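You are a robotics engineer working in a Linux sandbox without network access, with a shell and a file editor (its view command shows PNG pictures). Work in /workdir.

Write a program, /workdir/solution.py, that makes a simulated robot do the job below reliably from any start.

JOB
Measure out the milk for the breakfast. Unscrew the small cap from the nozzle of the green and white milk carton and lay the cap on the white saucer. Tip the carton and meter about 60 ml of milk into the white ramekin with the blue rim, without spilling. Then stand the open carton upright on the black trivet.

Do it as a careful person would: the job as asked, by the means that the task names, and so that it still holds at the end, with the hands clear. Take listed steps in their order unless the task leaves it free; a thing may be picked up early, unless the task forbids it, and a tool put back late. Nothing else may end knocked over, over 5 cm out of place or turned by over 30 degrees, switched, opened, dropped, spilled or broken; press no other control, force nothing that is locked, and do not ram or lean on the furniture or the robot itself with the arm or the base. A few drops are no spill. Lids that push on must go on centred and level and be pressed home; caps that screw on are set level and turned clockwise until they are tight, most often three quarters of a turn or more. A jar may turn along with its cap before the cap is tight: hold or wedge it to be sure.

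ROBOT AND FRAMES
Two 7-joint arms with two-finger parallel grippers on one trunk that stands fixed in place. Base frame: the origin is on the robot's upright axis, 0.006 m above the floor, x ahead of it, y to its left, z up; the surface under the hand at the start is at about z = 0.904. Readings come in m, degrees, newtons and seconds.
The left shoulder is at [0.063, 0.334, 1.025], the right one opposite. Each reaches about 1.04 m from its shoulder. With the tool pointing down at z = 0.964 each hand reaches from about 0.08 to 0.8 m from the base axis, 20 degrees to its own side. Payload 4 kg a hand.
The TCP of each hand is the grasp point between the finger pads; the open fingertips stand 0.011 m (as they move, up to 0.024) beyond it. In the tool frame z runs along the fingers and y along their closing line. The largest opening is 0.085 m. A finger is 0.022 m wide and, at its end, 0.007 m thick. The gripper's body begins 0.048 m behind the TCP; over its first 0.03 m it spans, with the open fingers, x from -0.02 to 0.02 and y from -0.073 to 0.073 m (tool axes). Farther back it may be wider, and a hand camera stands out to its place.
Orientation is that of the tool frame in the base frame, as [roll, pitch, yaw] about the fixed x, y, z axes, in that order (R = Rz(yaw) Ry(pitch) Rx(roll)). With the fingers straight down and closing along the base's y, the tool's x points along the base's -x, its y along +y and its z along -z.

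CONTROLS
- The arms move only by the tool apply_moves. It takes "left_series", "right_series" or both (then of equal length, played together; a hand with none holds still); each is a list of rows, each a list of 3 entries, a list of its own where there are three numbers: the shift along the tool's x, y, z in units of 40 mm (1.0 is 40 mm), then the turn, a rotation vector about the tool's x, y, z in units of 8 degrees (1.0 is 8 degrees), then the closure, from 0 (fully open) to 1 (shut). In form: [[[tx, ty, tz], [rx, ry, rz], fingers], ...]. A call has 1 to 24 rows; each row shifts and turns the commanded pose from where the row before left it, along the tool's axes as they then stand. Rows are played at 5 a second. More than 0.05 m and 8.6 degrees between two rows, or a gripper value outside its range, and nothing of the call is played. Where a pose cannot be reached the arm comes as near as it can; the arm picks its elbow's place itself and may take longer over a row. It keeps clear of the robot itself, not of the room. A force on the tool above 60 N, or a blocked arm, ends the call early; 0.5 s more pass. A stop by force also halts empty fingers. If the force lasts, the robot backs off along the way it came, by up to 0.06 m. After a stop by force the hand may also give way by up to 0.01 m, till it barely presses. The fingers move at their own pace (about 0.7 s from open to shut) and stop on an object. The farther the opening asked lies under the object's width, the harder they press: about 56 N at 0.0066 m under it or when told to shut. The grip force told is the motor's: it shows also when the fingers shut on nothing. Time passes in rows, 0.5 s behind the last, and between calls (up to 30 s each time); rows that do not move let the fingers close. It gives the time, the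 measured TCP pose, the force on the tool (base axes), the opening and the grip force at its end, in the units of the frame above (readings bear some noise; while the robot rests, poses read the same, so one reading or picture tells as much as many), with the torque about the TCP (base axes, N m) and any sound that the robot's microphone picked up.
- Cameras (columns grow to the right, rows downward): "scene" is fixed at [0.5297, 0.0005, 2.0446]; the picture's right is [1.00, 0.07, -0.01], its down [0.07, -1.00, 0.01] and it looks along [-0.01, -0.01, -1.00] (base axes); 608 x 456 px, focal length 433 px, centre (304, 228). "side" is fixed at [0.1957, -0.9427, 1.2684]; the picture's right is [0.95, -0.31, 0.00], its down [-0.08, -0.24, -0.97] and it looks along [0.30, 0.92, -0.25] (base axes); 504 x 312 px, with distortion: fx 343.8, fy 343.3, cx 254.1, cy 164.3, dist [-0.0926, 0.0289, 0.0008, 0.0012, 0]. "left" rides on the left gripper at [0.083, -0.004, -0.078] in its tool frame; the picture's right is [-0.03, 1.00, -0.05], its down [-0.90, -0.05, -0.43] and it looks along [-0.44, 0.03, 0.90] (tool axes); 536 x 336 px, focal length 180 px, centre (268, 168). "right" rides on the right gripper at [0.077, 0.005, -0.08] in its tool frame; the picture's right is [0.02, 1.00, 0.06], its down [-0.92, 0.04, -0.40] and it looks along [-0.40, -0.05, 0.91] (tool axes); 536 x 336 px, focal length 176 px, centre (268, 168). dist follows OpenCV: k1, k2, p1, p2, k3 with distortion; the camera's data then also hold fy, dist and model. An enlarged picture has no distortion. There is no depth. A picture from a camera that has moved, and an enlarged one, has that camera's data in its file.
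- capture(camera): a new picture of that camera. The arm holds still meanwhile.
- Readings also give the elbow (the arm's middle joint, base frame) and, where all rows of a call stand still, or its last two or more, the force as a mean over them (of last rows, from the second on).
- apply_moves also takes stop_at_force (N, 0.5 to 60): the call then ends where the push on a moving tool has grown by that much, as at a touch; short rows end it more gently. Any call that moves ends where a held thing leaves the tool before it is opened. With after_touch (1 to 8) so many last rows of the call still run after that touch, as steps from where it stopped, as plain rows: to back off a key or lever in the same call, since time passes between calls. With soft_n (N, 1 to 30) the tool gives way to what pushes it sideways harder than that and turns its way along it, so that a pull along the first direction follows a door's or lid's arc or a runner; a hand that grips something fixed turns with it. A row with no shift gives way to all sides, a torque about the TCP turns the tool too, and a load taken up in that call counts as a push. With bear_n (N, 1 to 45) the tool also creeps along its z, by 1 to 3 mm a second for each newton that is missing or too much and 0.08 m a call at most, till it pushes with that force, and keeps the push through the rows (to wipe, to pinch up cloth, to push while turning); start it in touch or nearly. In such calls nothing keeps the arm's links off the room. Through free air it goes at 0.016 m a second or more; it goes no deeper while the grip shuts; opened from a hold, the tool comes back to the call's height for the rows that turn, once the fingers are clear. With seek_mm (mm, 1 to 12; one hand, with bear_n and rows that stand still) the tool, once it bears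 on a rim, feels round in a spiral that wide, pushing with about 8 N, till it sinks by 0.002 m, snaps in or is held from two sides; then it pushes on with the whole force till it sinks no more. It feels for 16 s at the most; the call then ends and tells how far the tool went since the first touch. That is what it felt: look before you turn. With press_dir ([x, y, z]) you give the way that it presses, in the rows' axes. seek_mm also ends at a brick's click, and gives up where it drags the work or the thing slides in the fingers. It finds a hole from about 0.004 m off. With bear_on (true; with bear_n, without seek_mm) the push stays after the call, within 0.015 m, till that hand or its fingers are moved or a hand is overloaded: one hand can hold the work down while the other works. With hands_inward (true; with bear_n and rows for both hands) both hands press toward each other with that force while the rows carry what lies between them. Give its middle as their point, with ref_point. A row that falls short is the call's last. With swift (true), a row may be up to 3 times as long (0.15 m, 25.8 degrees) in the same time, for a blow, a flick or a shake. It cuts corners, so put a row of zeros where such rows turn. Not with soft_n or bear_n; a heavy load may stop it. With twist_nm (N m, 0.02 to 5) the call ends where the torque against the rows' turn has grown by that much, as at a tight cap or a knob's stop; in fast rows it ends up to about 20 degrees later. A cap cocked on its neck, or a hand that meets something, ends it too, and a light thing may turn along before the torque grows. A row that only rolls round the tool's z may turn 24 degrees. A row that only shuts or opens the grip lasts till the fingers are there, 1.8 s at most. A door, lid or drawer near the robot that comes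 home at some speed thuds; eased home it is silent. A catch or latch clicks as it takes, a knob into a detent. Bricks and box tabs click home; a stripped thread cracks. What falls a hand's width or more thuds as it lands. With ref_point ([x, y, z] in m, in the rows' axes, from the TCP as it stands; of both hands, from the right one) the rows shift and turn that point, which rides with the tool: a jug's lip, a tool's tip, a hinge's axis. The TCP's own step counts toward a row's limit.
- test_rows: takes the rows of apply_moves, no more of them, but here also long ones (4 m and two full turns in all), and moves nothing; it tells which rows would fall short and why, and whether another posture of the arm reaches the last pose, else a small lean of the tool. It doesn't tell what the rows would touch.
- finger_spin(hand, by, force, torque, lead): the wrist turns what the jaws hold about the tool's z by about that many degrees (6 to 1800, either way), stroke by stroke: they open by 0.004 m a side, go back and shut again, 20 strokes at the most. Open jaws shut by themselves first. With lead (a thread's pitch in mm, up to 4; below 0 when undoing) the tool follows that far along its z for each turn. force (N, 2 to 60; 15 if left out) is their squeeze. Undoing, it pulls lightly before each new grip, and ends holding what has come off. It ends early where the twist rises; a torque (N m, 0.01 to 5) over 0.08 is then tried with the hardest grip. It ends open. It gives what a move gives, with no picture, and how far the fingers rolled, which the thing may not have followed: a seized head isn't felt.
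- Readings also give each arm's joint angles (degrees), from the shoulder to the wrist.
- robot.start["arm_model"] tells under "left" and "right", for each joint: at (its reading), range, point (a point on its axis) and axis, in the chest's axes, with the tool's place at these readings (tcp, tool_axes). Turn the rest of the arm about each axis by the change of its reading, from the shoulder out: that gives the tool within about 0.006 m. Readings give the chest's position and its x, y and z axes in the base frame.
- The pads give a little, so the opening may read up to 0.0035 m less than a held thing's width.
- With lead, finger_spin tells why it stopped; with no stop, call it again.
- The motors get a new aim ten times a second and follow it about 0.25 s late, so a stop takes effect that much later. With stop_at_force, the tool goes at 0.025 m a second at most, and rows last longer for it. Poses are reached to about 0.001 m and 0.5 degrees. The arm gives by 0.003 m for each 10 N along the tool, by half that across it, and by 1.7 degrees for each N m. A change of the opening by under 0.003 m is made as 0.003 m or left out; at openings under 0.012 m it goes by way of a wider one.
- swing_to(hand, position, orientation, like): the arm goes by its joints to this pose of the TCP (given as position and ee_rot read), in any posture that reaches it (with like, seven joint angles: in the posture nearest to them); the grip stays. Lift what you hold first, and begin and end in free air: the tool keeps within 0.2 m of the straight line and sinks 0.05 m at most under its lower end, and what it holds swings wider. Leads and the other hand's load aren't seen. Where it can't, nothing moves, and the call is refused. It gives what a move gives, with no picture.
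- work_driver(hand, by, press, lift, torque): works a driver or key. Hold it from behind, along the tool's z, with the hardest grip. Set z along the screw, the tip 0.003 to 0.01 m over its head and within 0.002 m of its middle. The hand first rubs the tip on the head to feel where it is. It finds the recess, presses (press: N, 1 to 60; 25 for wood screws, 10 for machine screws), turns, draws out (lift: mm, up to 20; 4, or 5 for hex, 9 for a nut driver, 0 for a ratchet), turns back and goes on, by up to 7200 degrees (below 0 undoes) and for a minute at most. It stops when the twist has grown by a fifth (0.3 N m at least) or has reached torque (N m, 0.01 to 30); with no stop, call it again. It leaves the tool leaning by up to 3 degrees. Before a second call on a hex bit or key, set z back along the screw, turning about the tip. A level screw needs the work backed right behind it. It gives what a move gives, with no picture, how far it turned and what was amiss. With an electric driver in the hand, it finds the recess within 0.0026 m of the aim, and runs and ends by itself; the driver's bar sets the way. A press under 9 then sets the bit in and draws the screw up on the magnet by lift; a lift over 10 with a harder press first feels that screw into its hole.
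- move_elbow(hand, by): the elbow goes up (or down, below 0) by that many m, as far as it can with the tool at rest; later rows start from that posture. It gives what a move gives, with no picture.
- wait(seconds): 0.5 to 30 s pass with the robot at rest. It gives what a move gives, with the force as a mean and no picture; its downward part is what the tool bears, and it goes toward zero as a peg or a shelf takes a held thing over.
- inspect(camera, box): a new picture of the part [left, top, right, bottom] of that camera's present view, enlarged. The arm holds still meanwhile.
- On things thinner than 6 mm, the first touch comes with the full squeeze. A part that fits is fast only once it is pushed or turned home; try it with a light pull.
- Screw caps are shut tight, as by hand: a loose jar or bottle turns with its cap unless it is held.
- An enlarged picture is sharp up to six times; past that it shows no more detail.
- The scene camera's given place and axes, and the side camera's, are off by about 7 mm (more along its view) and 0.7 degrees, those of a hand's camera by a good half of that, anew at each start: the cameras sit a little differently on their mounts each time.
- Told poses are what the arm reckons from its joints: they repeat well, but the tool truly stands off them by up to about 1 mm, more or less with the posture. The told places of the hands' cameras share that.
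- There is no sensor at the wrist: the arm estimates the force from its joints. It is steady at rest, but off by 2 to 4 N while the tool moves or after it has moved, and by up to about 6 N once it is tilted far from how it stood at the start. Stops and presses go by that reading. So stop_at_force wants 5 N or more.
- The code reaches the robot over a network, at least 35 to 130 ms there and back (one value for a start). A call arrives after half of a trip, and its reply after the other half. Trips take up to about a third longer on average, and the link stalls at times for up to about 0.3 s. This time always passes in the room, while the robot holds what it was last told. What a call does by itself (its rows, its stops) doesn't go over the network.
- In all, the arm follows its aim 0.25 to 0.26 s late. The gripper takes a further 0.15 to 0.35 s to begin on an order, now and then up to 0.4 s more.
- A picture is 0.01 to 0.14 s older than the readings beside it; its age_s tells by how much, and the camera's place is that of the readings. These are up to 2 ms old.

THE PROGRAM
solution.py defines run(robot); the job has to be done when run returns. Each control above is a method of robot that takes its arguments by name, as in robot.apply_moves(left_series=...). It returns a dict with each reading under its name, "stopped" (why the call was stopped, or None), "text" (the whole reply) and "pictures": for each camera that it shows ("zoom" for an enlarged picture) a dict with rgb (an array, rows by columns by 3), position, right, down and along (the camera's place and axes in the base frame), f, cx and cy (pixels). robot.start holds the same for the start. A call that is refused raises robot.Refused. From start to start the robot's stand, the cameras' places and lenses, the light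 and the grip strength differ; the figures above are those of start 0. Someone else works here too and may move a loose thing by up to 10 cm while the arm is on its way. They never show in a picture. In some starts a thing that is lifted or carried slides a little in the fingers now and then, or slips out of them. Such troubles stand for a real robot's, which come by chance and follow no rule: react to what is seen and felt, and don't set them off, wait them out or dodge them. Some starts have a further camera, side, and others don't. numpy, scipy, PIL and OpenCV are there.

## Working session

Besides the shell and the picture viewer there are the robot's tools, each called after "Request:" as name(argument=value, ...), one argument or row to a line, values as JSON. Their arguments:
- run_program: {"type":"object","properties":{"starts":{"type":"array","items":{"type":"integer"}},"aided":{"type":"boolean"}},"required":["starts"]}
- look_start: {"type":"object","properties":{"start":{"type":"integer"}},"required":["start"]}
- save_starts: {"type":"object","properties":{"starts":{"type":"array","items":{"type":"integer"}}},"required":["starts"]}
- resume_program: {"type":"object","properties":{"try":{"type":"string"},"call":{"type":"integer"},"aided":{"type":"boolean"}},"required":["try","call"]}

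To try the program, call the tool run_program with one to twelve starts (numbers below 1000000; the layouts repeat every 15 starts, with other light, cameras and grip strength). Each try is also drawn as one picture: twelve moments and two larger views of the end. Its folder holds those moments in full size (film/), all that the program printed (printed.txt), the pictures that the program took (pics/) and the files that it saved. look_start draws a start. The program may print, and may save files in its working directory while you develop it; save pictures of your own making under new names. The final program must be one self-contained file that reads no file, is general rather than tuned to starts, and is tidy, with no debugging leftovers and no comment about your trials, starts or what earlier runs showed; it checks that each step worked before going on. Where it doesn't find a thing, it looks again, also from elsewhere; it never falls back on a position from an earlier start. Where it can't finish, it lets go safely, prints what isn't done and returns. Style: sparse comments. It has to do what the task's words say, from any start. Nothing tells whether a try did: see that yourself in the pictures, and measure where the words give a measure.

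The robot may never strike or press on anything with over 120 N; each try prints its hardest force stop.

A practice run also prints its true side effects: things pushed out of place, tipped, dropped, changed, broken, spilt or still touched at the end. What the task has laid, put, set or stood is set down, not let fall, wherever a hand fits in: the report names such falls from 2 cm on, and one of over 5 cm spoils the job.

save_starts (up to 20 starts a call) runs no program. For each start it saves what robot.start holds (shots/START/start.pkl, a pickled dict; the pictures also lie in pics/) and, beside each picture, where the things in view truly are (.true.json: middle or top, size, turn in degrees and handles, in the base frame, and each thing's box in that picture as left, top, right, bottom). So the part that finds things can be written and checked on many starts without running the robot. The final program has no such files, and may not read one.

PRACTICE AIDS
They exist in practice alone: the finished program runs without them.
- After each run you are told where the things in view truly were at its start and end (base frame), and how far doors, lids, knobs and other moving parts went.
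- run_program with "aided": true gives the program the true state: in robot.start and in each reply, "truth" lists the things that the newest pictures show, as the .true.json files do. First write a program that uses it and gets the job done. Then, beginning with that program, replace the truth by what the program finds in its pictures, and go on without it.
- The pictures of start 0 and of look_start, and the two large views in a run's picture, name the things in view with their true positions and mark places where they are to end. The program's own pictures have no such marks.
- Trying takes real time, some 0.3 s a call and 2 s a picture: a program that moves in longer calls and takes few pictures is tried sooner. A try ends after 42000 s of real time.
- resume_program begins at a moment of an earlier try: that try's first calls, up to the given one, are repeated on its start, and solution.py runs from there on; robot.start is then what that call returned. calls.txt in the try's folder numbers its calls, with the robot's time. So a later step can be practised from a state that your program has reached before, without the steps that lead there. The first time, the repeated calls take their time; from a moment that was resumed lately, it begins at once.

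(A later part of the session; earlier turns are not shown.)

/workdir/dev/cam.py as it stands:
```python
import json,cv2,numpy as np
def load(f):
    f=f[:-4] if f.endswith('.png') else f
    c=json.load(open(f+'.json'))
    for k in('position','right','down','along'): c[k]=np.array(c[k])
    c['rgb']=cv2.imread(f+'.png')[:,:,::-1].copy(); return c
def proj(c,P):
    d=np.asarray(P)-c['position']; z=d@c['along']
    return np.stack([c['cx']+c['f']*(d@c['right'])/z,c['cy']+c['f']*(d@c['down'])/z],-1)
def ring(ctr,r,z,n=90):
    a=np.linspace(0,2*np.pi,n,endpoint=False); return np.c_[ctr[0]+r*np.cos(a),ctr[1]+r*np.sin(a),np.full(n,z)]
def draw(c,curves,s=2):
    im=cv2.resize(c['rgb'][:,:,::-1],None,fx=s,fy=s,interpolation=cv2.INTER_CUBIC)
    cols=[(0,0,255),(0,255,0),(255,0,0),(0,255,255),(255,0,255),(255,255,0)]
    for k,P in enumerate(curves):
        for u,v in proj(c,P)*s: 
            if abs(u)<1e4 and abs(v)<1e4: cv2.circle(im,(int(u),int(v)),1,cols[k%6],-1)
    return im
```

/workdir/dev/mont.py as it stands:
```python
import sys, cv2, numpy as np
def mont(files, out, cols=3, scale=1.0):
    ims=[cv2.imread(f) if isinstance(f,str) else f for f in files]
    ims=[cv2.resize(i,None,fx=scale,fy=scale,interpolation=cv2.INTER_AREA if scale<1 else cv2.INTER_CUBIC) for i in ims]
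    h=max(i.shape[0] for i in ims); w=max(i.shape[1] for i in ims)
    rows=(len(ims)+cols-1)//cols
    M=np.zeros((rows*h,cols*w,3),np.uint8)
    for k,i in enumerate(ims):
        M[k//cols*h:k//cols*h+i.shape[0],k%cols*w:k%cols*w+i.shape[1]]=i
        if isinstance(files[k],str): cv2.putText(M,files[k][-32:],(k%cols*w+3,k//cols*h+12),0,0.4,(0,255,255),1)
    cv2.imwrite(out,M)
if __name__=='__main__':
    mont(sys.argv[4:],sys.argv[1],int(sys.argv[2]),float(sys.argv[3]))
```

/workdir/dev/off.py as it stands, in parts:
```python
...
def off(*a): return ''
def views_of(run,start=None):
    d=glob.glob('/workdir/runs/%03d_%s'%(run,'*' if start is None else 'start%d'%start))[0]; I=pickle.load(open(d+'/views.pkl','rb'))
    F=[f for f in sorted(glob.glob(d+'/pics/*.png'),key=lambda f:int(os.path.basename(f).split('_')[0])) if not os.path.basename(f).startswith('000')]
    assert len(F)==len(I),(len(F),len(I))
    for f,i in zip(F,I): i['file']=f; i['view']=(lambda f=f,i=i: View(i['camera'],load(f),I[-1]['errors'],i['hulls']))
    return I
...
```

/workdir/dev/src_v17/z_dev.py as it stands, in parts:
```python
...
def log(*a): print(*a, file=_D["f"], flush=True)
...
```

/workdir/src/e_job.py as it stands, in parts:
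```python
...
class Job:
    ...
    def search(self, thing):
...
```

Request:
run_program(
  starts=[15,16,17,18,19,20,21,23,24,43,44],
  aided=true,
)

```text
start 15: the program ran to its end; ended at 244 s after 179 calls; force stops 0; side effects: none; picture: runs/018_start15/film.png
truly, at the start (base frame, m): shelf stable milk carton middle [0.583, -0.146, 0.998], turned 4.0 degrees; blue-rimmed ramekin middle [0.658, 0.253, 0.935], turned 33.0 degrees; trivet middle [0.517, -0.341, 0.912], turned -15.0 degrees; lid middle [0.583, -0.146, 1.09], turned 4.0 degrees; sifter lid middle [0.394, 0.217, 0.953], turned 18.0 degrees; breakfast bowl middle [0.41, 0.016, 0.937], turned 4.0 degrees; cinnamon shaker middle [0.394, 0.217, 0.927], turned 18.0 degrees; spoon middle [0.432, -0.107, 0.912], turned 25.0 degrees; quarter-cup measure middle [0.527, 0.098, 0.915], turned 148.0 degrees; half-cup measure middle [0.514, 0.221, 0.92], turned -139.0 degrees; eggshell middle [0.468, 0.294, 0.917], turned 7.0 degrees; small plastic cup middle [0.607, 0.154, 0.922], turned 43.0 degrees; glass measuring jug middle [0.349, 0.41, 0.951], turned 18.0 degrees; eggshell middle [0.526, 0.368, 0.926], turned -31.0 degrees
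truly, at the end (base frame, m): shelf stable milk carton middle [0.515, -0.338, 1.014], turned -50.0 degrees; blue-rimmed ramekin middle [0.658, 0.253, 0.935], turned 33.0 degrees; trivet middle [0.517, -0.341, 0.912], turned -15.0 degrees; spoon middle [0.432, -0.107, 0.912], turned 25.0 degrees; breakfast bowl middle [0.41, 0.016, 0.937], turned 4.0 degrees; kitchen scale tare button middle [0.439, -0.838, 0.923], slid to -0.0 (shut 0.0, open 0.002); kitchen scale middle [0.519, -0.775, 0.913], turned -84.0 degrees; bag of trail mix middle [0.775, -0.417, 0.999], turned 33.0 degrees; quarter-cup measure middle [0.527, 0.098, 0.915], turned 148.0 degrees
truly, parts that move: kitchen scale tare button slides from 0 (shut) to 2 (open) mm: -0 at the start, -0 to -0 on the way, -0 at the end
Done, with about 59 ml of milk in the ramekin.
real 1299 s, 102 pictures

start 16: the program ran to its end; ended at 229 s after 194 calls; force stops 0; side effects: none; picture: runs/018_start16/film.png
truly, at the start (base frame, m): shelf stable milk carton middle [0.509, -0.207, 0.999], turned -5.0 degrees; blue-rimmed ramekin middle [0.631, 0.162, 0.936], turned 3.0 degrees; trivet middle [0.717, -0.096, 0.913], turned -23.0 degrees; lid middle [0.509, -0.207, 1.091], turned -5.0 degrees; sifter lid middle [0.372, 0.162, 0.955], turned 49.0 degrees; cinnamon shaker middle [0.372, 0.162, 0.928], turned 49.0 degrees; breakfast bowl middle [0.364, -0.02, 0.939], turned -5.0 degrees; spoon middle [0.389, -0.182, 0.913], turned 52.0 degrees; quarter-cup measure middle [0.493, 0.042, 0.917], turned 139.0 degrees; small plastic cup middle [0.531, 0.084, 0.923], turned -5.0 degrees; half-cup measure middle [0.499, 0.166, 0.921], turned -148.0 degrees; glass measuring jug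 middle [0.36, 0.318, 0.952], turned 38.0 degrees; saucer middle [0.429, -0.361, 0.915], turned -3.0 degrees; eggshell middle [0.533, 0.277, 0.918], turned 39.0 degrees; eggshell middle [0.517, 0.317, 0.926], turned -6.0 degrees
truly, at the end (base frame, m): shelf stable milk carton middle [0.715, -0.095, 1.016], turned -41.0 degrees; blue-rimmed ramekin middle [0.631, 0.162, 0.936], turned 3.0 degrees; trivet middle [0.717, -0.096, 0.913], turned -23.0 degrees; quarter-cup measure middle [0.493, 0.042, 0.917], turned 139.0 degrees; small plastic cup middle [0.531, 0.084, 0.923], turned -5.0 degrees; half-cup measure middle [0.499, 0.166, 0.921], turned -148.0 degrees; breakfast bowl middle [0.364, -0.02, 0.939], turned -5.0 degrees; spoon middle [0.389, -0.182, 0.913], turned 52.0 degrees; kitchen scale middle [0.326, -0.849, 0.914], turned -71.0 degrees; sifter lid middle [0.372, 0.162, 0.955], turned 49.0 degrees; cinnamon shaker middle [0.372, 0.162, 0.928], turned 49.0 degrees; lid middle [0.436, -0.363, 0.917], turned 8.0 degrees; eggshell middle [0.533, 0.277, 0.918], turned 39.0 degrees; saucer middle [0.436, -0.364, 0.915], turned -3.0 degrees; apple middle [0.602, -0.654, 0.937], turned 69.0 degrees; eggshell middle [0.517, 0.317, 0.926], turned -6.0 degrees
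Done, with about 60 ml of milk in the ramekin.
real 1277 s, 110 pictures

start 17: the program ran to its end; ended at 230 s after 126 calls; force stops 0; side effects: none; picture: runs/018_start17/film.png
truly, at the start (base frame, m): shelf stable milk carton middle [0.528, -0.227, 1.004], turned -5.0 degrees; blue-rimmed ramekin middle [0.658, 0.186, 0.941], turned 10.0 degrees; trivet middle [0.469, -0.401, 0.919], turned 5.0 degrees; lid middle [0.528, -0.227, 1.096], turned -5.0 degrees; sifter lid middle [0.342, 0.127, 0.96], turned 29.0 degrees; quarter-cup measure middle [0.51, 0.022, 0.922], turned 140.0 degrees; breakfast bowl middle [0.381, -0.041, 0.944], turned -5.0 degrees; small plastic cup middle [0.566, 0.067, 0.928], turned -17.0 degrees; spoon middle [0.385, -0.174, 0.918], turned 23.0 degrees; half-cup measure middle [0.515, 0.145, 0.926], turned -148.0 degrees; cinnamon shaker middle [0.342, 0.127, 0.933], turned 29.0 degrees; eggshell middle [0.498, 0.236, 0.923], turned -35.0 degrees; eggshell middle [0.533, 0.296, 0.931], turned -6.0 degrees; glass measuring jug middle [0.355, 0.363, 0.957], turned 61.0 degrees; saucer middle [0.736, -0.158, 0.92], turned 0.0 degrees
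truly, at the end (base frame, m): shelf stable milk carton middle [0.526, -0.227, 1.004], turned -4.0 degrees; blue-rimmed ramekin middle [0.658, 0.186, 0.941], turned 10.0 degrees; trivet middle [0.469, -0.401, 0.919], turned 5.0 degrees; lid middle [0.526, -0.227, 1.099], turned -83.0 degrees; spoon middle [0.385, -0.174, 0.918], turned 23.0 degrees; breakfast bowl middle [0.381, -0.041, 0.944], turned -5.0 degrees; quarter-cup measure middle [0.51, 0.022, 0.922], turned 140.0 degrees; small plastic cup middle [0.566, 0.067, 0.928], turned -17.0 degrees; saucer middle [0.736, -0.158, 0.92], turned 0.0 degrees; kitchen scale middle [0.341, -0.87, 0.919], turned -78.0 degrees; sifter lid middle [0.342, 0.127, 0.96], turned 29.0 degrees; cinnamon shaker middle [0.342, 0.127, 0.933], turned 29.0 degrees; apple middle [0.624, -0.649, 0.941], turned 42.0 degrees; kitchen scale tare button middle [0.268, -0.941, 0.929], slid to -0.0 (shut 0.0, open 0.002)
truly, parts that move: kitchen scale tare button slides from 0 (shut) to 2 (open) mm: -0 at the start, -0 to -0 on the way, -0 at the end
Stopped: the cap does not come off. Not done: the cap unscrewed and laid on the saucer; the milk measured into the ramekin; the carton stood on the trivet.
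real 435 s, 57 pictures

start 18: the program ran to its end; ended at 303 s after 272 calls; force stops 0; side effects: milk is still touched; picture: runs/018_start18/film.png
truly, at the start (base frame, m): shelf stable milk carton middle [0.535, -0.157, 1.009], turned 0.0 degrees; blue-rimmed ramekin middle [0.621, 0.264, 0.946], turned 7.0 degrees; trivet middle [0.732, -0.022, 0.925], turned 8.0 degrees; lid middle [0.535, -0.157, 1.101], turned 0.0 degrees; sifter lid middle [0.33, 0.146, 0.965], turned -45.0 degrees; breakfast bowl middle [0.375, 0.018, 0.949], turned 0.0 degrees; cinnamon shaker middle [0.33, 0.146, 0.938], turned -45.0 degrees; spoon middle [0.419, -0.094, 0.923], turned 18.0 degrees; quarter-cup measure middle [0.498, 0.09, 0.926], turned 144.0 degrees; half-cup measure middle [0.494, 0.214, 0.931], turned -144.0 degrees; saucer middle [0.481, -0.311, 0.925], turned 14.0 degrees; small plastic cup middle [0.573, 0.155, 0.933], turned 38.0 degrees; eggshell middle [0.468, 0.316, 0.928], turned 2.0 degrees; dish soap pump middle [0.527, 0.434, 1.073], slid to -0.0 (shut 0.0, open 0.013); eggshell middle [0.499, 0.366, 0.937], turned -2.0 degrees; glass measuring jug middle [0.356, 0.452, 0.962], turned -15.0 degrees
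truly, at the end (base frame, m): shelf stable milk carton middle [0.55, -0.593, 1.011], turned -48.0 degrees; blue-rimmed ramekin middle [0.621, 0.264, 0.946], turned 7.0 degrees; trivet middle [0.732, -0.022, 0.925], turned 8.0 degrees; apple middle [0.742, -0.621, 0.947], turned 68.0 degrees; pot holder middle [0.662, -0.775, 0.918], its own corners [[0.757, -0.883, 0.919], [0.779, -0.696, 0.918], [0.572, -0.672, 0.918], [0.55, -0.858, 0.919]], 100% lying open; kitchen scale middle [0.413, -0.797, 0.924], turned -75.0 degrees; lid middle [0.481, -0.31, 0.927], turned -26.0 degrees; saucer middle [0.482, -0.311, 0.925], turned 14.0 degrees
truly, parts that move: dish soap pump slides from 0 (shut) to 13 (open) mm: -0 at the start, -0 to -0 on the way, -0 at the end
Stopped: carrying the carton: stopped in row 5 (left hand): the arm was blocked; the commanded pose is now the measured one. Not done: the carton stood on the trivet.
real 1455 s, 181 pictures

start 19: the program ran to its end; ended at 296 s after 217 calls; force stops 0; side effects: none; picture: runs/018_start19/film.png
truly, at the start (base frame, m): shelf stable milk carton middle [0.557, -0.172, 1.007], turned 5.0 degrees; blue-rimmed ramekin middle [0.624, 0.228, 0.944], turned 39.0 degrees; trivet middle [0.492, -0.363, 0.921], turned 13.0 degrees; lid middle [0.557, -0.172, 1.099], turned 5.0 degrees; breakfast bowl middle [0.38, -0.014, 0.946], turned 5.0 degrees; sifter lid middle [0.348, 0.207, 0.963], turned 37.0 degrees; cinnamon shaker middle [0.348, 0.207, 0.936], turned 37.0 degrees; quarter-cup measure middle [0.496, 0.071, 0.924], turned 149.0 degrees; half-cup measure middle [0.48, 0.193, 0.929], turned -138.0 degrees; spoon middle [0.416, -0.159, 0.921], turned 45.0 degrees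; small plastic cup middle [0.587, 0.139, 0.931], turned -37.0 degrees; glass measuring jug middle [0.348, 0.333, 0.96], turned 9.0 degrees; eggshell middle [0.489, 0.31, 0.926], turned 12.0 degrees; eggshell middle [0.471, 0.345, 0.935], turned 5.0 degrees
truly, at the end (base frame, m): shelf stable milk carton middle [0.495, -0.364, 1.024], turned -50.0 degrees; blue-rimmed ramekin middle [0.624, 0.228, 0.944], turned 39.0 degrees; trivet middle [0.492, -0.363, 0.921], turned 13.0 degrees; spoon middle [0.416, -0.159, 0.921], turned 45.0 degrees; breakfast bowl middle [0.38, -0.014, 0.946], turned 5.0 degrees; quarter-cup measure middle [0.496, 0.071, 0.924], turned 149.0 degrees; kitchen scale middle [0.503, -0.836, 0.922], turned -83.0 degrees
truly, parts that move: cane syrup bottle flip lid turns from 0 (shut) to 150 (open) degrees: -0 at the start, -0 to -0 on the way, -0 at the end
Done, with about 59 ml of milk in the ramekin.
real 1439 s, 127 pictures

start 20: the program ran to its end; ended at 117 s after 74 calls; force stops 0; side effects: none; picture: runs/018_start20/film.png
truly, at the start (base frame, m): shelf stable milk carton middle [0.569, -0.214, 1.002], turned -1.0 degrees; blue-rimmed ramekin middle [0.667, 0.188, 0.94], turned 29.0 degrees; trivet middle [0.753, -0.11, 0.917], turned -12.0 degrees; lid middle [0.569, -0.214, 1.094], turned -1.0 degrees; breakfast bowl middle [0.412, -0.036, 0.942], turned -1.0 degrees; sifter lid middle [0.373, 0.218, 0.958], turned 35.0 degrees; cinnamon shaker middle [0.373, 0.218, 0.932], turned 35.0 degrees; quarter-cup measure middle [0.537, 0.034, 0.92], turned 143.0 degrees; spoon middle [0.41, -0.205, 0.917], turned 44.0 degrees; half-cup measure middle [0.536, 0.157, 0.925], turned -145.0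 degrees; eggshell middle [0.468, 0.258, 0.921], turned 18.0 degrees; small plastic cup middle [0.607, 0.078, 0.927], turned -13.0 degrees; glass measuring jug middle [0.379, 0.362, 0.956], turned 44.0 degrees; eggshell middle [0.545, 0.309, 0.931], turned -3.0 degrees; saucer middle [0.493, -0.407, 0.918], turned -3.0 degrees
truly, at the end (base frame, m): shelf stable milk carton middle [0.567, -0.214, 1.002], turned -1.0 degrees; blue-rimmed ramekin middle [0.667, 0.188, 0.94], turned 29.0 degrees; trivet middle [0.753, -0.11, 0.917], turned -12.0 degrees; spoon middle [0.41, -0.205, 0.917], turned 44.0 degrees; breakfast bowl middle [0.412, -0.036, 0.942], turned -1.0 degrees; lid middle [0.492, -0.407, 0.92], turned -36.0 degrees; saucer middle [0.494, -0.407, 0.918], turned -3.0 degrees; cane syrup bottle flip lid middle [0.583, -0.594, 1.072], turned to -0.0 degrees (shut 0.0, open 150.0); quarter-cup measure middle [0.537, 0.034, 0.92], turned 143.0 degrees; cane syrup bottle middle [0.582, -0.594, 0.988], turned 130.0 degrees; small plastic cup middle [0.607, 0.078, 0.927], turned -13.0 degrees; kitchen scale middle [0.421, -0.885, 0.917], turned -59.0 degrees
truly, parts that move: dish soap pump slides from 0 (shut) to 13 (open) mm: -0 at the start, -0 to -0 on the way, -0 at the end; cane syrup bottle flip lid turns from 0 (shut) to 150 (open) degrees: -0 at the start, -0 to -0 on the way, -0 at the end
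Stopped: test. Not done: the cap unscrewed and laid on the saucer; the milk measured into the ramekin; the carton stood on the trivet.
real 187 s, 40 pictures

start 21: the program ran to its end; ended at 144 s after 144 calls; force stops 0; side effects: milk broken; picture: runs/018_start21/film.png
truly, at the start (base frame, m): shelf stable milk carton middle [0.536, -0.166, 1.002], turned 5.0 degrees; blue-rimmed ramekin middle [0.586, 0.25, 0.94], turned 42.0 degrees; trivet middle [0.716, -0.057, 0.917], turned 23.0 degrees; lid middle [0.536, -0.166, 1.094], turned 5.0 degrees; sifter lid middle [0.33, 0.226, 0.958], turned -18.0 degrees; breakfast bowl middle [0.36, -0.006, 0.942], turned 5.0 degrees; spoon middle [0.388, -0.136, 0.917], turned 23.0 degrees; cinnamon shaker middle [0.33, 0.226, 0.932], turned -18.0 degrees; quarter-cup measure middle [0.477, 0.077, 0.92], turned 149.0 degrees; half-cup measure middle [0.462, 0.199, 0.925], turned -139.0 degrees; small plastic cup middle [0.542, 0.149, 0.927], turned -37.0 degrees; eggshell middle [0.37, 0.308, 0.922], turned -38.0 degrees; saucer middle [0.481, -0.327, 0.918], turned 10.0 degrees; glass measuring jug middle [0.284, 0.401, 0.956], turned -16.0 degrees; eggshell middle [0.503, 0.354, 0.93], turned 3.0 degrees; dish soap pump middle [0.658, -0.414, 1.067], slid to -0.0 (shut 0.0, open 0.013)
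truly, at the end (base frame, m): shelf stable milk carton middle [0.538, -0.168, 1.002], turned 4.0 degrees; blue-rimmed ramekin middle [0.586, 0.25, 0.94], turned 42.0 degrees; trivet middle [0.716, -0.057, 0.917], turned 23.0 degrees; lid middle [0.538, -0.168, 1.094], turned 4.0 degrees; spoon middle [0.388, -0.136, 0.917], turned 23.0 degrees; saucer middle [0.481, -0.327, 0.918], turned 10.0 degrees; breakfast bowl middle [0.36, -0.006, 0.942], turned 5.0 degrees; dish soap pump middle [0.658, -0.414, 1.067], slid to -0.0 (shut 0.0, open 0.013); quarter-cup measure middle [0.477, 0.077, 0.92], turned 149.0 degrees; dish soap middle [0.651, -0.421, 0.977], turned -135.0 degrees; small plastic cup middle [0.542, 0.149, 0.927], turned -37.0 degrees; kitchen scale middle [0.449, -0.842, 0.917], turned -65.0 degrees; cane syrup bottle flip lid middle [0.887, -0.242, 1.071], turned to -0.0 degrees (shut 0.0, open 150.0); half-cup measure middle [0.462, 0.199, 0.925], turned -139.0 degrees
truly, parts that move: dish soap pump slides from 0 (shut) to 13 (open) mm: -0 at the start, -0 to -0 on the way, -0 at the end; cane syrup bottle flip lid turns from 0 (shut) to 150 (open) degrees: -0 at the start, -0 to -0 on the way, -0 at the end
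Stopped: the carton is not to be seen. Not done: the cap unscrewed and laid on the saucer; the milk measured into the ramekin; the carton stood on the trivet.
real 182 s, 96 pictures

start 23: the program ran to its end; ended at 213 s after 136 calls; force stops 0; side effects: none; picture: runs/018_start23/film.png
truly, at the start (base frame, m): shelf stable milk carton middle [0.551, -0.199, 1.005], turned 1.0 degrees; blue-rimmed ramekin middle [0.649, 0.179, 0.942], turned 10.0 degrees; trivet middle [0.492, -0.362, 0.92], turned -17.0 degrees; sifter lid middle [0.375, 0.128, 0.961], turned -17.0 degrees; cinnamon shaker middle [0.375, 0.128, 0.934], turned -17.0 degrees; breakfast bowl middle [0.387, -0.028, 0.945], turned 1.0 degrees; quarter-cup measure middle [0.509, 0.047, 0.923], turned 145.0 degrees; lid middle [0.551, -0.199, 1.097], turned 1.0 degrees; half-cup measure middle [0.502, 0.171, 0.927], turned -142.0 degrees; small plastic cup middle [0.568, 0.088, 0.929], turned -17.0 degrees; eggshell middle [0.446, 0.271, 0.924], turned 24.0 degrees; spoon middle [0.426, -0.139, 0.919], turned 22.0 degrees; eggshell middle [0.49, 0.331, 0.932], turned -29.0 degrees; glass measuring jug middle [0.389, 0.393, 0.958], turned -36.0 degrees; canister lid middle [0.562, 0.423, 1.046], turned -41.0 degrees
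truly, at the end (base frame, m): shelf stable milk carton middle [0.554, -0.201, 1.005], turned 2.0 degrees; blue-rimmed ramekin middle [0.649, 0.179, 0.942], turned 10.0 degrees; trivet middle [0.492, -0.362, 0.92], turned -17.0 degrees; spoon middle [0.426, -0.139, 0.919], turned 22.0 degrees; breakfast bowl middle [0.387, -0.028, 0.945], turned 1.0 degrees; lid middle [0.662, -0.17, 0.917], turned -170.0 degrees; quarter-cup measure middle [0.509, 0.047, 0.923], turned 145.0 degrees; small plastic cup middle [0.568, 0.088, 0.929], turned -17.0 degrees; saucer middle [0.741, -0.106, 0.921], turned 12.0 degrees; sifter lid middle [0.375, 0.128, 0.961], turned -17.0 degrees; cinnamon shaker middle [0.375, 0.128, 0.934], turned -17.0 degrees; kitchen scale middle [0.417, -0.866, 0.92], turned -111.0 degrees; bag of trail mix middle [0.808, -0.371, 1.006], turned 19.0 degrees
truly, parts that move: cane syrup bottle flip lid turns from 0 (shut) to 150 (open) degrees: -0 at the start, -0 to -0 on the way, -0 at the end
Stopped: the cap does not stay on the saucer. Not done: the cap unscrewed and laid on the saucer; the milk measured into the ramekin; the carton stood on the trivet.
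real 344 s, 61 pictures

start 24: the program ran to its end; ended at 237 s after 192 calls; force stops 0; side effects: none; picture: runs/018_start24/film.png
truly, at the start (base frame, m): shelf stable milk carton middle [0.579, -0.14, 1.001], turned 2.0 degrees; blue-rimmed ramekin middle [0.657, 0.276, 0.938], turned 6.0 degrees; trivet middle [0.762, -0.014, 0.917], turned -8.0 degrees; lid middle [0.579, -0.14, 1.093], turned 2.0 degrees; breakfast bowl middle [0.411, 0.027, 0.941], turned 2.0 degrees; sifter lid middle [0.389, 0.275, 0.957], turned -26.0 degrees; spoon middle [0.431, -0.142, 0.915], turned -35.0 degrees; cinnamon shaker middle [0.389, 0.275, 0.93], turned -26.0 degrees; quarter-cup measure middle [0.531, 0.105, 0.919], turned 147.0 degrees; half-cup measure middle [0.521, 0.228, 0.923], turned -141.0 degrees; small plastic cup middle [0.583, 0.152, 0.925], turned -15.0 degrees; saucer middle [0.506, -0.31, 0.917], turned 12.0 degrees; eggshell middle [0.482, 0.329, 0.92], turned -1.0 degrees; glass measuring jug middle [0.375, 0.429, 0.954], turned -15.0 degrees; eggshell middle [0.52, 0.38, 0.928], turned 1.0 degrees
truly, at the end (base frame, m): shelf stable milk carton middle [0.76, -0.014, 1.02], turned -35.0 degrees; blue-rimmed ramekin middle [0.657, 0.276, 0.938], turned 6.0 degrees; trivet middle [0.762, -0.014, 0.917], turned -8.0 degrees; quarter-cup measure middle [0.531, 0.105, 0.919], turned 147.0 degrees; small plastic cup middle [0.583, 0.152, 0.925], turned -15.0 degrees; half-cup measure middle [0.521, 0.228, 0.923], turned -141.0 degrees; kitchen scale tare button middle [0.366, -0.752, 0.926], slid to -0.0 (shut 0.0, open 0.002); breakfast bowl middle [0.411, 0.027, 0.941], turned 2.0 degrees; kitchen scale middle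 [0.466, -0.731, 0.916], turned -111.0 degrees; dish soap pump middle [1.014, -0.06, 1.066], slid to -0.0 (shut 0.0, open 0.013); spoon middle [0.431, -0.142, 0.915], turned -35.0 degrees; cane syrup bottle flip lid middle [0.964, -0.209, 1.074], turned to -0.0 degrees (shut 0.0, open 150.0); dish soap middle [1.007, -0.067, 0.976], turned -136.0 degrees; sifter lid middle [0.389, 0.275, 0.957], turned -26.0 degrees; eggshell middle [0.482, 0.329, 0.92], turned -1.0 degrees; cane syrup bottle middle [0.964, -0.209, 0.988], turned 34.0 degrees
truly, parts that move: kitchen scale tare button slides from 0 (shut) to 2 (open) mm: -0 at the start, -0 to -0 on the way, -0 at the end; cane syrup bottle flip lid turns from 0 (shut) to 150 (open) degrees: -0 at the start, -0 to -0 on the way, -0 at the end; dish soap pump slides from 0 (shut) to 13 (open) mm: -0 at the start, -0 to -0 on the way, -0 at the end
Done, with about 59 ml of milk in the ramekin.
real 1393 s, 106 pictures

start 43: the program ran to its end; ended at 281 s after 195 calls; force stops 0; side effects: ramekin was pushed out of place; picture: runs/018_start43/film.png
truly, at the start (base frame, m): shelf stable milk carton middle [0.553, -0.284, 1.011], turned -6.0 degrees; blue-rimmed ramekin middle [0.698, 0.108, 0.948], turned 30.0 degrees; trivet middle [0.776, -0.18, 0.926], turned 11.0 degrees; sifter lid middle [0.378, 0.112, 0.967], turned 13.0 degrees; lid middle [0.553, -0.284, 1.103], turned -6.0 degrees; cinnamon shaker middle [0.378, 0.112, 0.94], turned 13.0 degrees; breakfast bowl middle [0.411, -0.094, 0.95], turned -6.0 degrees; glass measuring jug middle [0.41, 0.238, 0.964], turned 24.0 degrees; spoon middle [0.416, -0.253, 0.925], turned 29.0 degrees; half-cup measure middle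 [0.551, 0.088, 0.933], turned -150.0 degrees; quarter-cup measure middle [0.542, -0.035, 0.928], turned 138.0 degrees; eggshell middle [0.538, 0.18, 0.93], turned 15.0 degrees; small plastic cup middle [0.646, -0.017, 0.935], turned 34.0 degrees; eggshell middle [0.572, 0.239, 0.938], turned -8.0 degrees; saucer middle [0.496, -0.448, 0.927], turned -8.0 degrees
truly, at the end (base frame, m): shelf stable milk carton middle [0.763, -0.186, 1.028], turned -51.0 degrees; blue-rimmed ramekin middle [0.327, -0.864, 0.966], turned -76.0 degrees; trivet middle [0.776, -0.18, 0.926], turned 11.0 degrees; kitchen scale middle [0.333, -0.881, 0.926], turned -74.0 degrees; kitchen scale tare button middle [0.265, -0.957, 0.936], slid to -0.0 (shut 0.0, open 0.002); microwave door middle [0.604, 0.754, 1.068], turned to 0.0 degrees (shut 0.0, open 100.0); pot holder middle [0.613, -0.912, 0.92], its own corners [[0.695, -1.03, 0.921], [0.737, -0.847, 0.92], [0.535, -0.8, 0.92], [0.493, -0.983, 0.921]], 100% lying open; canister lid middle [0.691, 0.439, 1.051], turned 29.0 degrees; apple middle [0.629, -0.731, 0.949], turned -3.0 degrees; oats canister middle [0.691, 0.439, 0.976], turned 29.0 degrees; microwave time dial middle [0.845, 0.702, 1.074], turned to 0.0 degrees (shut 0.0, open 330.0)
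truly, parts that move: dish soap pump slides from 0 (shut) to 13 (open) mm: -0 at the start, -0 to -0 on the way, -0 at the end; microwave door turns from 0 (shut) to 100 (open) degrees: 0 at the start, 0 to 0 on the way, 0 at the end; microwave time dial turns from 0 (shut) to 330 (open) degrees: 0 at the start, 0 to 0 on the way, 0 at the end; kitchen scale tare button slides from 0 (shut) to 2 (open) mm: -0 at the start, -0 to -0 on the way, -0 at the end
Done, with about 59 ml of milk in the ramekin.
real 1488 s, 105 pictures

start 44: the program ran to its end; ended at 260 s after 203 calls; force stops 0; side effects: ramekin was pushed out of place; picture: runs/018_start44/film.png
truly, at the start (base frame, m): shelf stable milk carton middle [0.545, -0.292, 0.997], turned -6.0 degrees; blue-rimmed ramekin middle [0.679, 0.061, 0.934], turned 22.0 degrees; trivet middle [0.76, -0.227, 0.912], turned 8.0 degrees; lid middle [0.545, -0.292, 1.089], turned -6.0 degrees; sifter lid middle [0.372, 0.032, 0.953], turned -8.0 degrees; cinnamon shaker middle [0.372, 0.032, 0.926], turned -8.0 degrees; breakfast bowl middle [0.405, -0.101, 0.936], turned -6.0 degrees; spoon middle [0.432, -0.27, 0.911], turned 57.0 degrees; saucer middle [0.44, -0.466, 0.913], turned -19.0 degrees; quarter-cup measure middle [0.535, -0.042, 0.914], turned 138.0 degrees; half-cup measure middle [0.545, 0.081, 0.919], turned -150.0 degrees; small plastic cup middle [0.589, -0.003, 0.921], turned 0.0 degrees; eggshell middle [0.503, 0.189, 0.916], turned 15.0 degrees; glass measuring jug middle [0.463, 0.291, 0.95], turned 3.0 degrees; eggshell middle [0.567, 0.231, 0.923], turned -8.0 degrees
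truly, at the end (base frame, m): shelf stable milk carton middle [0.758, -0.229, 1.015], turned -47.0 degrees; blue-rimmed ramekin middle [0.355, -0.925, 0.952], turned -80.0 degrees; trivet middle [0.76, -0.227, 0.912], turned 8.0 degrees; kitchen scale middle [0.338, -0.932, 0.912], turned -146.0 degrees; kitchen scale tare button middle [0.245, -0.892, 0.922], slid to -0.0 (shut 0.0, open 0.002); cane syrup bottle flip lid middle [0.488, -0.73, 1.073], turned to -0.0 degrees (shut 0.0, open 150.0); cane syrup bottle middle [0.488, -0.73, 0.986], turned -52.0 degrees; microwave door middle [0.601, 0.746, 1.054], turned to 0.0 degrees (shut 0.0, open 100.0); pot holder middle [0.602, -0.92, 0.906], its own corners [[0.685, -1.038, 0.907], [0.727, -0.855, 0.906], [0.525, -0.808, 0.906], [0.482, -0.99, 0.907]], 100% lying open; apple middle [0.623, -0.748, 0.933], turned 32.0 degrees; canister lid middle [0.691, 0.403, 1.037], turned -49.0 degrees; microwave time dial middle [0.841, 0.694, 1.06], turned to 0.0 degrees (shut 0.0, open 330.0); oats canister middle [0.691, 0.403, 0.962], turned -49.0 degrees
truly, parts that move: cane syrup bottle flip lid turns from 0 (shut) to 150 (open) degrees: -0 at the start, -0 to -0 on the way, -0 at the end; microwave door turns from 0 (shut) to 100 (open) degrees: 0 at the start, 0 to 0 on the way, 0 at the end; microwave time dial turns from 0 (shut) to 330 (open) degrees: 0 at the start, 0 to 0 on the way, 0 at the end; kitchen scale tare button slides from 0 (shut) to 2 (open) mm: -0 at the start, -0 to -0 on the way, -0 at the end
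Done, with about 60 ml of milk in the ramekin.
real 1380 s, 110 pictures
```

```bash
cd /workdir && cut -c1-175 runs/018_start21/log.txt | sed -n '5,62p'; grep -c . runs/018_start21/log.txt; grep -E '^hold' runs/018_start21/log.txt | cut -c1-150
```

```text
#6 survey l t45.3 (8s) [0.4597 0.0595 1.2099] F [-1.1, 0.3, 2.6] w 0.0851 0.1 [ 41   5 -27 134 -63 -70  38]
calibrate 591 0.12 0.909193073387494 [-0.  -0.6 -1.  -1.3 -0.1  0.   0.  -0.6 -1.1 -0.5  1.   0.  -0.2 -0.5  0.6 -0.5  0.  -0.3 -0.7 -0.4 -0.1 -0.2  0.4 -0.3  0.3  0.5 -0.5 -0
  0.4  0.2  0.7 -0.1  1.  -0.2  0.2 -0.  -0.1 -0.   0.3  0. ]
calibrate 1200 0.1 0.9090929271809182 [-0.  -0.5 -1.  -1.4 -0.1 -0.   0.  -0.6 -1.1 -0.5  1.   0.  -0.2 -0.5  0.6 -0.5  0.  -0.3 -0.7 -0.5 -0.  -0.2  0.6 -0.3  0.3  0.4 -0.5 -
  0.4  0.2  0.5 -0.2  1.  -0.   0.1 -0.1 -0.1 -0.2  0.5  0.1]
confirm carton scene [ 0.5347 -0.1657  1.0857  4.872 ] q 0.91 seen 1.00 off [-1.3  0.3]
confirm carton left [ 0.5363 -0.1663  1.0862  4.1068] q 0.80 seen 0.43 off [ 0.3 -0.3]
confirm saucer scene [ 0.4798 -0.3275  0.9281  0.0749] q 0.92 seen 0.92 off [-1.2 -0.5]
confirm saucer right [ 0.4803 -0.3263  0.9281  0.0744] q 0.95 seen 1.00 off [-0.7  0.7]
confirm trivet scene [ 0.7152 -0.0559  0.9261  0.083 ] q 0.81 seen 1.00 off [-0.8  1.1]
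confirm trivet left [ 0.7149 -0.0541  0.9261  0.0826] q 0.80 seen 0.85 off [-1.1  2.9]
confirm trivet right [ 0.7135 -0.0551  0.9261  0.0838] q 0.89 seen 0.52 off [-2.5  1.9]
confirm ramekin scene [0.586  0.2497 0.9716 0.0422] q 0.83 seen 0.46 off [-0.  -0.3]
#30 near_carton l t57.5 (2s) [ 0.4452 -0.1735  1.1519] F [-2.3, 1.1, 3.3] w 0.0851 0.1 [  68   45  -24   83  -77 -100   56]
confirm carton left [ 0.5351 -0.1655  1.0868  5.3653] q 0.62 seen 1.00 off [-0.9  0.5]
#32 near_carton l t60.4 (4s) [ 0.4586 -0.1724  1.0977] F [-0.8, 0.7, 3.2] w 0.0851 0.1 [  67   50  -23   86  -76 -100   49]
confirm carton left [ 0.5326 -0.1662  1.0882  4.8267] q 0.90 seen 1.00 off [-3.4 -0.2]
#34 near_carton l t63.9 (3s) [ 0.4678 -0.1709  1.0304] F [-2.1, 0.2, 3.8] w 0.0851 0.1 [  67   56  -21   87  -74 -100   41]
confirm carton left [ 0.5354 -0.1662  1.0862  4.6588] q 0.73 seen 1.00 off [-0.6 -0.2]
#36 near_carton l t66.2 (2s) [ 0.5178 -0.168   1.0274] F [-1.5, 0.4, 2.6] w 0.0851 0.1 [ 62  57 -20  85 -70 -95  42]
#37 close_on_carton l t67.8 (1s) [ 0.5178 -0.168   1.0274] F [-1.4, 0.5, 2.7] w 0.0692 0.0 [ 62  57 -20  85 -70 -95  42]
#38 close_on_carton l t69.0 (1s) [ 0.5178 -0.168   1.0274] F [-1.2, 0.6, 2.6] w 0.0651 0.0 [ 62  57 -20  85 -70 -95  42]
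#39 close_on_carton l t70.2 (1s) [ 0.5178 -0.168   1.0274] F [-1.2, 0.4, 2.7] w 0.0625 0.0 [ 62  57 -20  85 -70 -95  42]
#40 close_on_carton l t71.3 (1s) [ 0.5177 -0.1679  1.0275] F [-1.8, 1.1, 3.0] w 0.0599 3.7 [ 62  57 -20  85 -70 -95  42]
#41 close_on_carton l t73.4 (3s) [ 0.5174 -0.168   1.0276] F [-0.6, 0.2, 5.3] w 0.0551 43.8 [ 63  57 -20  85 -70 -95  42]
hold [0.025  0.0001 0.0553 0.6244] q 0.59 true [ 0.0196 -0.0006  0.0587] tilt 0
   capped 0.93
#43 remove_cap r t74.4 (1s) [ 0.4201 -0.4203  1.2   ] F [-0.9, 1.9, 0.3] w 0.0851 0.1 [-22   9 -10  68   2 103 -58] stopped in row 1 (left hand): the held thing left the tool;
SLIPPED
#45 park_right r t77.0 (3s) [ 0.2794 -0.5996  1.209 ] F [0.9, 2.8, 0.9] w 0.0425 0.2 [-44   6   8  71  -1 104 -38]
let go [ 0.5432 -0.1664  1.0824] -0.003950667521643525
#47 let_go l t78.9 (2s) [ 0.5183 -0.1685  1.0271] F [-1.2, -0.1, 3.3] w 0.0851 0.1 [ 63  57 -20  85 -70 -95  42]
#48 let_go l t80.9 (2s) [ 0.4587 -0.1738  1.0363] F [-0.8, 1.7, 2.6] w 0.0851 0.0 [  68   56  -22   87  -75 -100   42]
#49 let_go l t82.7 (2s) [ 0.4286 -0.1758  1.147 ] F [-1.5, 0.7, 2.7] w 0.0851 0.0 [  70   45  -24   84  -78 -102   54]
confirm carton scene [ 0.5357 -0.1681  1.086   4.8   ] q 0.59 seen 1.00 off [-0.3 -1.1]
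confirm carton left [ 0.5353 -0.1682  1.0868  4.656 ] q 0.41 seen 0.97 off [-0.7 -1.2]
#52 near_carton l t84.0 (1s) [ 0.4447 -0.1757  1.1518] F [-1.6, 1.5, 3.2] w 0.0851 0.0 [  68   45  -24   83  -77 -100   56]
confirm carton left [ 0.5381 -0.1678  1.0849  4.7881] q 0.44 seen 1.00 off [ 2.1 -0.8]
confirm carton scene [ 0.5357 -0.1678  1.0866  4.985 ] q 0.60 seen 1.00 off [-0.3 -0.8]
confirm carton left [ 0.5352 -0.1682  1.0873  4.8294] q 0.41 seen 1.00 off [-0.8 -1.2]
#59 near_carton l t88.1 (2s) [ 0.4587 -0.1742  1.0976] F [-1.6, 0.4, 2.9] w 0.0851 0.0 [ 67  50 -23  86 -76 -99  49]
confirm carton left [ 0.5387 -0.1674  1.0847  4.65  ] q 0.62 seen 1.00 off [ 2.7 -0.4]
#61 near_carton l t91.8 (4s) [ 0.4743 -0.1731  1.0264] F [-1.3, 0.9, 3.6] w 0.0851 0.1 [ 67  57 -20  86 -74 -99  41]
confirm carton left [ 0.5413 -0.1671  1.0854  4.1502] q 0.58 seen 1.00 off [ 5.3 -0.1]
#63 near_carton l t94.1 (2s) [ 0.5243 -0.1689  1.027 ] F [-2.2, -0.2, 3.3] w 0.0851 0.0 [ 62  57 -20  86 -70 -94  42]
#64 close_on_carton l t95.7 (2s) [ 0.5242 -0.169   1.0271] F [-2.1, -0.2, 3.4] w 0.0692 0.0 [ 62  57 -20  86 -70 -94  42]
#65 close_on_carton l t96.9 (1s) [ 0.5242 -0.1689  1.0271] F [-2.1, -0.2, 3.2] w 0.0651 0.1 [ 62  57 -20  86 -70 -94  42]
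#66 close_on_carton l t98.1 (1s) [ 0.5242 -0.1689  1.0271] F [-2.0, -0.2, 3.2] w 0.0625 0.1 [ 62  57 -20  86 -70 -94  42]
#67 close_on_carton l t99.3 (1s) [ 0.5242 -0.1689  1.0271] F [-2.1, -0.2, 3.3] w 0.0596 0.1 [ 62  57 -20  86 -70 -94  42]
#68 close_on_carton l t100.5 (2s) [ 0.5243 -0.1687  1.0272] F [-1.9, 0.3, 3.5] w 0.0562 0.4 [ 62  57 -20  86 -70 -94  42]
#69 close_on_carton l t101.6 (2s) [ 0.5241 -0.1686  1.0274] F [-2.3, 0.8, 3.5] w 0.0536 9.1 [ 62  57 -20  86 -70 -94  42]
#70 close_on_carton l t103.2 (2s) [ 0.524  -0.1686  1.0274] F [-1.8, -0.3, 3.1] w 0.0692 0.1 [ 62  57 -20  86 -70 -94  42]
#71 close_on_carton l t104.4 (1s) [ 0.5241 -0.1686  1.0274] F [-1.9, -0.1, 3.2] w 0.0651 0.1 [ 62  57 -20  86 -70 -94  42]
#72 close_on_carton l t105.6 (1s) [ 0.5241 -0.1686  1.0274] F [-1.8, -0.3, 3.1] w 0.0625 0.0 [ 62  57 -20  86 -70 -94  42]
#73 close_on_carton l t106.8 (1s) [ 0.5241 -0.1686  1.0274] F [-1.7, 0.0, 3.2] w 0.0592 0.1 [ 62  57 -20  86 -70 -94  42]
#74 close_on_carton l t107.9 (1s) [ 0.5241 -0.1686  1.0274] F [-1.7, -0.2, 3.0] w 0.0562 0.0 [ 62  57 -20  86 -70 -94  42]
#75 close_on_carton l t109.7 (3s) [ 0.5236 -0.1685  1.0263] F [-1.8, 0.2, 3.1] w 0.0529 0.1 [ 62  57 -20  86 -70 -94  42] stopped in row 3 (left hand): the held thing left the
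#76 close_on_carton l t111.3 (2s) [ 0.5235 -0.1685  1.0264] F [-1.7, 0.3, 3.2] w 0.0688 0.1 [ 62  57 -20  86 -70 -94  42]
120
hold [0.025  0.0001 0.0553 0.6244] q 0.59 true [ 0.0196 -0.0006  0.0587] tilt 0
```

```bash
cd /workdir && cat > dev/t27.py <<'EOF'
import re,glob,sys
for r in sys.argv[1:]:
  for f in sorted(glob.glob('/workdir/runs/%03d_*/log.txt'%int(r))):
    cur=[];n=0
    for l in open(f):
        if 'close_on_carton' in l:
            m=re.search(r'F \[(.*?)\] w (\S+) (\S+)',l); cur.append('%.1f:%s%s'%(float(m[2])*1000,m[3],'!' if 'stopped' in l else '')); F=m[1]
        elif cur:
            n+=1
            if n<4: print(f.split('/')[3],*cur[2:8],'F',F,l.strip()[:48])
            cur=[]
EOF
python3 dev/t27.py 17 18; cat dev/x_crush.py; ls runs/018_start21/pics | sed -n '40,70p' | grep png
```

```text
017_start25 62.3:0.0 59.2:12.3 58.3:22.3 F 1.5, 2.1, -3.0 hold [ 0.0167 -0.0002  0.0583  0.1166] q 0.75
017_start30 62.4:0.0 60.5:2.5 59.5:11.5 59.2:16.8 F 0.1, -1.0, 1.7 hold [ 0.0187 -0.0006  0.0631  0.324 ] q 0.75
017_start30 62.1:0.2 60.5:3.2 59.5:10.8 59.2:16.4 F -1.9, -1.3, 1.8 hold [ 0.0183 -0.0007  0.0626 -0.07  ] q 0.75
017_start30 62.7:0.1 60.0:3.6 59.5:9.0 59.2:16.3 F -2.3, -1.4, 2.1 hold [ 0.0182 -0.0002  0.0625 -0.0467] q 0.75
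017_start31 62.4:0.0 60.1:4.6 58.9:19.8 F -1.6, -2.4, -2.7 hold [ 0.0182 -0.0005  0.0574  0.    ] q 0.78
017_start32 62.3:0.1 60.1:3.1 59.0:19.0 F 0.7, 2.0, -1.0 hold [ 0.0173 -0.0002  0.0577  0.286 ] q 0.77
017_start33 62.4:0.1 60.0:2.9 58.4:15.1 F -1.5, -0.9, -0.4 hold [ 0.0195 -0.0003  0.057   0.1477] q 0.75
017_start34 62.4:0.0 60.0:1.8 58.8:13.8 F -1.7, -2.4, 2.7 hold [ 0.0178 -0.0003  0.0613  0.3456] q 0.70
017_start35 62.4:0.1 60.0:4.3 58.8:26.4 F -7.0, -2.4, 0.3 hold [ 0.019  -0.0004  0.057   0.1166] q 0.82
017_start36 62.4:0.0 59.5:3.2 57.1:11.7 54.8:19.3 F -2.6, 4.0, -1.5 hold [0.0227 0.0003 0.052  0.5867] q 0.77
017_start38 62.3:0.0 60.1:2.5 58.9:12.2 F -0.3, 1.8, -0.4 hold [ 0.0183 -0.0007  0.0627  0.254 ] q 0.71
017_start38 62.3:0.0 60.1:2.5 58.9:12.4 F 0.3, 1.2, 0.4 hold [ 0.0177 -0.0004  0.0629 -0.0778] q 0.68
017_start39 62.4:0.1 60.4:2.1 59.2:11.8 58.8:17.6 F -3.0, -0.3, 0.0 hold [ 0.0185 -0.0002  0.0613  0.2773] q 0.72
018_start15 62.4:0.1 60.2:4.3 58.9:24.1 F -2.1, 3.1, 1.0 hold [ 0.0186 -0.0007  0.0569  0.    ] q 0.79 tr
018_start16 62.4:0.2 59.9:3.6 58.1:25.4 F -3.8, 1.5, -3.0 hold [0.019  0.0006 0.0592 0.1944] q 0.75 true [
018_start17 62.3:0.0 59.2:13.4 58.4:23.9 F -0.5, -1.3, 1.1 hold [ 0.0194 -0.0008  0.0587  0.07  ] q 0.77 tr
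018_start18 62.4:0.1 59.1:10.4 58.3:20.1 F -1.5, -5.4, 5.3 hold [ 0.0186 -0.001   0.062   0.4622] q 0.72 tr
018_start19 62.4:0.1 60.4:2.1 59.6:10.1 59.6:13.6 F -0.3, 0.5, 2.5 hold [ 0.0176 -0.0004  0.0588  0.216 ] q 0.72 tr
018_start20 62.4:0.6 60.1:4.5 58.4:24.6 F -1.6, 0.6, 2.6 hold [0.0189 0.0002 0.0609 0.2756] q 0.75 true [
018_start21 62.5:0.0 59.9:3.7 55.1:43.8 F -0.6, 0.2, 5.3 hold [0.025  0.0001 0.0553 0.6244] q 0.59 true [
018_start21 62.5:0.1 59.6:0.1 56.2:0.4 53.6:9.1 69.2:0.1 65.1:0.1 F -1.9, 0.3, 3.1 #82 take_carton l t118.8 (2s) [ 0.5236 -0.1685  
018_start23 62.4:0.1 60.1:4.9 58.8:23.3 F -1.3, 3.5, 1.9 hold [ 0.0139 -0.0004  0.0551 -0.0778] q 0.64 tr
018_start24 62.4:0.2 60.4:2.0 59.2:10.2 58.8:18.9 F 2.1, -0.2, -0.8 hold [ 0.0198 -0.0007  0.0618  0.324 ] q 0.75 tr
018_start43 62.4:0.5 60.3:3.0 59.3:17.7 F 2.0, 1.1, 3.4 hold [ 0.0188 -0.0007  0.0616  0.2074] q 0.78 tr
018_start44 62.4:0.0 60.0:3.7 58.8:19.1 F 4.3, -2.5, 2.8 hold [0.0176 0.0003 0.0622 0.1244] q 0.76 true [

def run(robot):
    warnings.simplefilter("ignore")
    job = Job(robot); rig = job.rig; job.survey(); job.near_carton(); out = []; rng = np.random.default_rng()
    for k in range(130):
        t = _D["truth"][_N["carton"]]; x, y, z, a, mode = rng.uniform(0.003, 0.032), rng.uniform(-.002, .002), rng.uniform(0.03, 0.085), rng.uniform(-1.5, 1.5), k % 2
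        flange = np.r_[t["centre"][:2], t["foot_top_z"][0] + 0.1773]
        rig.move("left", flange - turn(UP, t["yaw"] + a) @ (x, y, z), pointing_level(t["yaw"] + a), stride=0.02)
        res = []
        for o in ((0.066, 0.059), (0.0622, 0.059))[mode]:
            rig.jaws("left", o); res += [rig.opening("left"), rig.squeeze("left"), bool(rig.now["stopped"]), "crack" in rig.now["text"]]
        out.append([x, y, z, a, mode, *res]); rig.jaws("left", 0.076)
    np.save("res.npy", np.array(out, float))
023_scene.png
024_left.png
025_right.png
026_zoom.png
027_zoom.png
028_zoom.png
029_scene.png
030_left.png
031_right.png
032_zoom.png
034_zoom.png
037_zoom.png
039_zoom.png
048_zoom.png
050_zoom.png
053_zoom.png
```

```bash
cd /workdir && cat > dev/t28.py <<'EOF'
exec(open('/workdir/dev/off.py').read())
I=views_of(18,21); k=[j for j,i in enumerate(I) if 'see_hold' in i['stack']][0]
ims=[cv2.resize(cv2.imread(I[j]['file']),(400,300)) for j in (k-1,k,k+2,k+3,k+4,k+5)]
mont(ims,'dev/o.png',3,1)
EOF
python3 dev/t28.py; for f in runs/016_*/log.txt runs/015_*/log.txt; do echo $f; grep -E '^(TRIAL|trial|RES)' $f | head -30 | cut -c1-150; done | head -70
```

```text
runs/016_start25/log.txt
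runs/016_start4/log.txt
runs/016_start6/log.txt
runs/015_start12/log.txt
runs/015_start25/log.txt
runs/015_start4/log.txt
```

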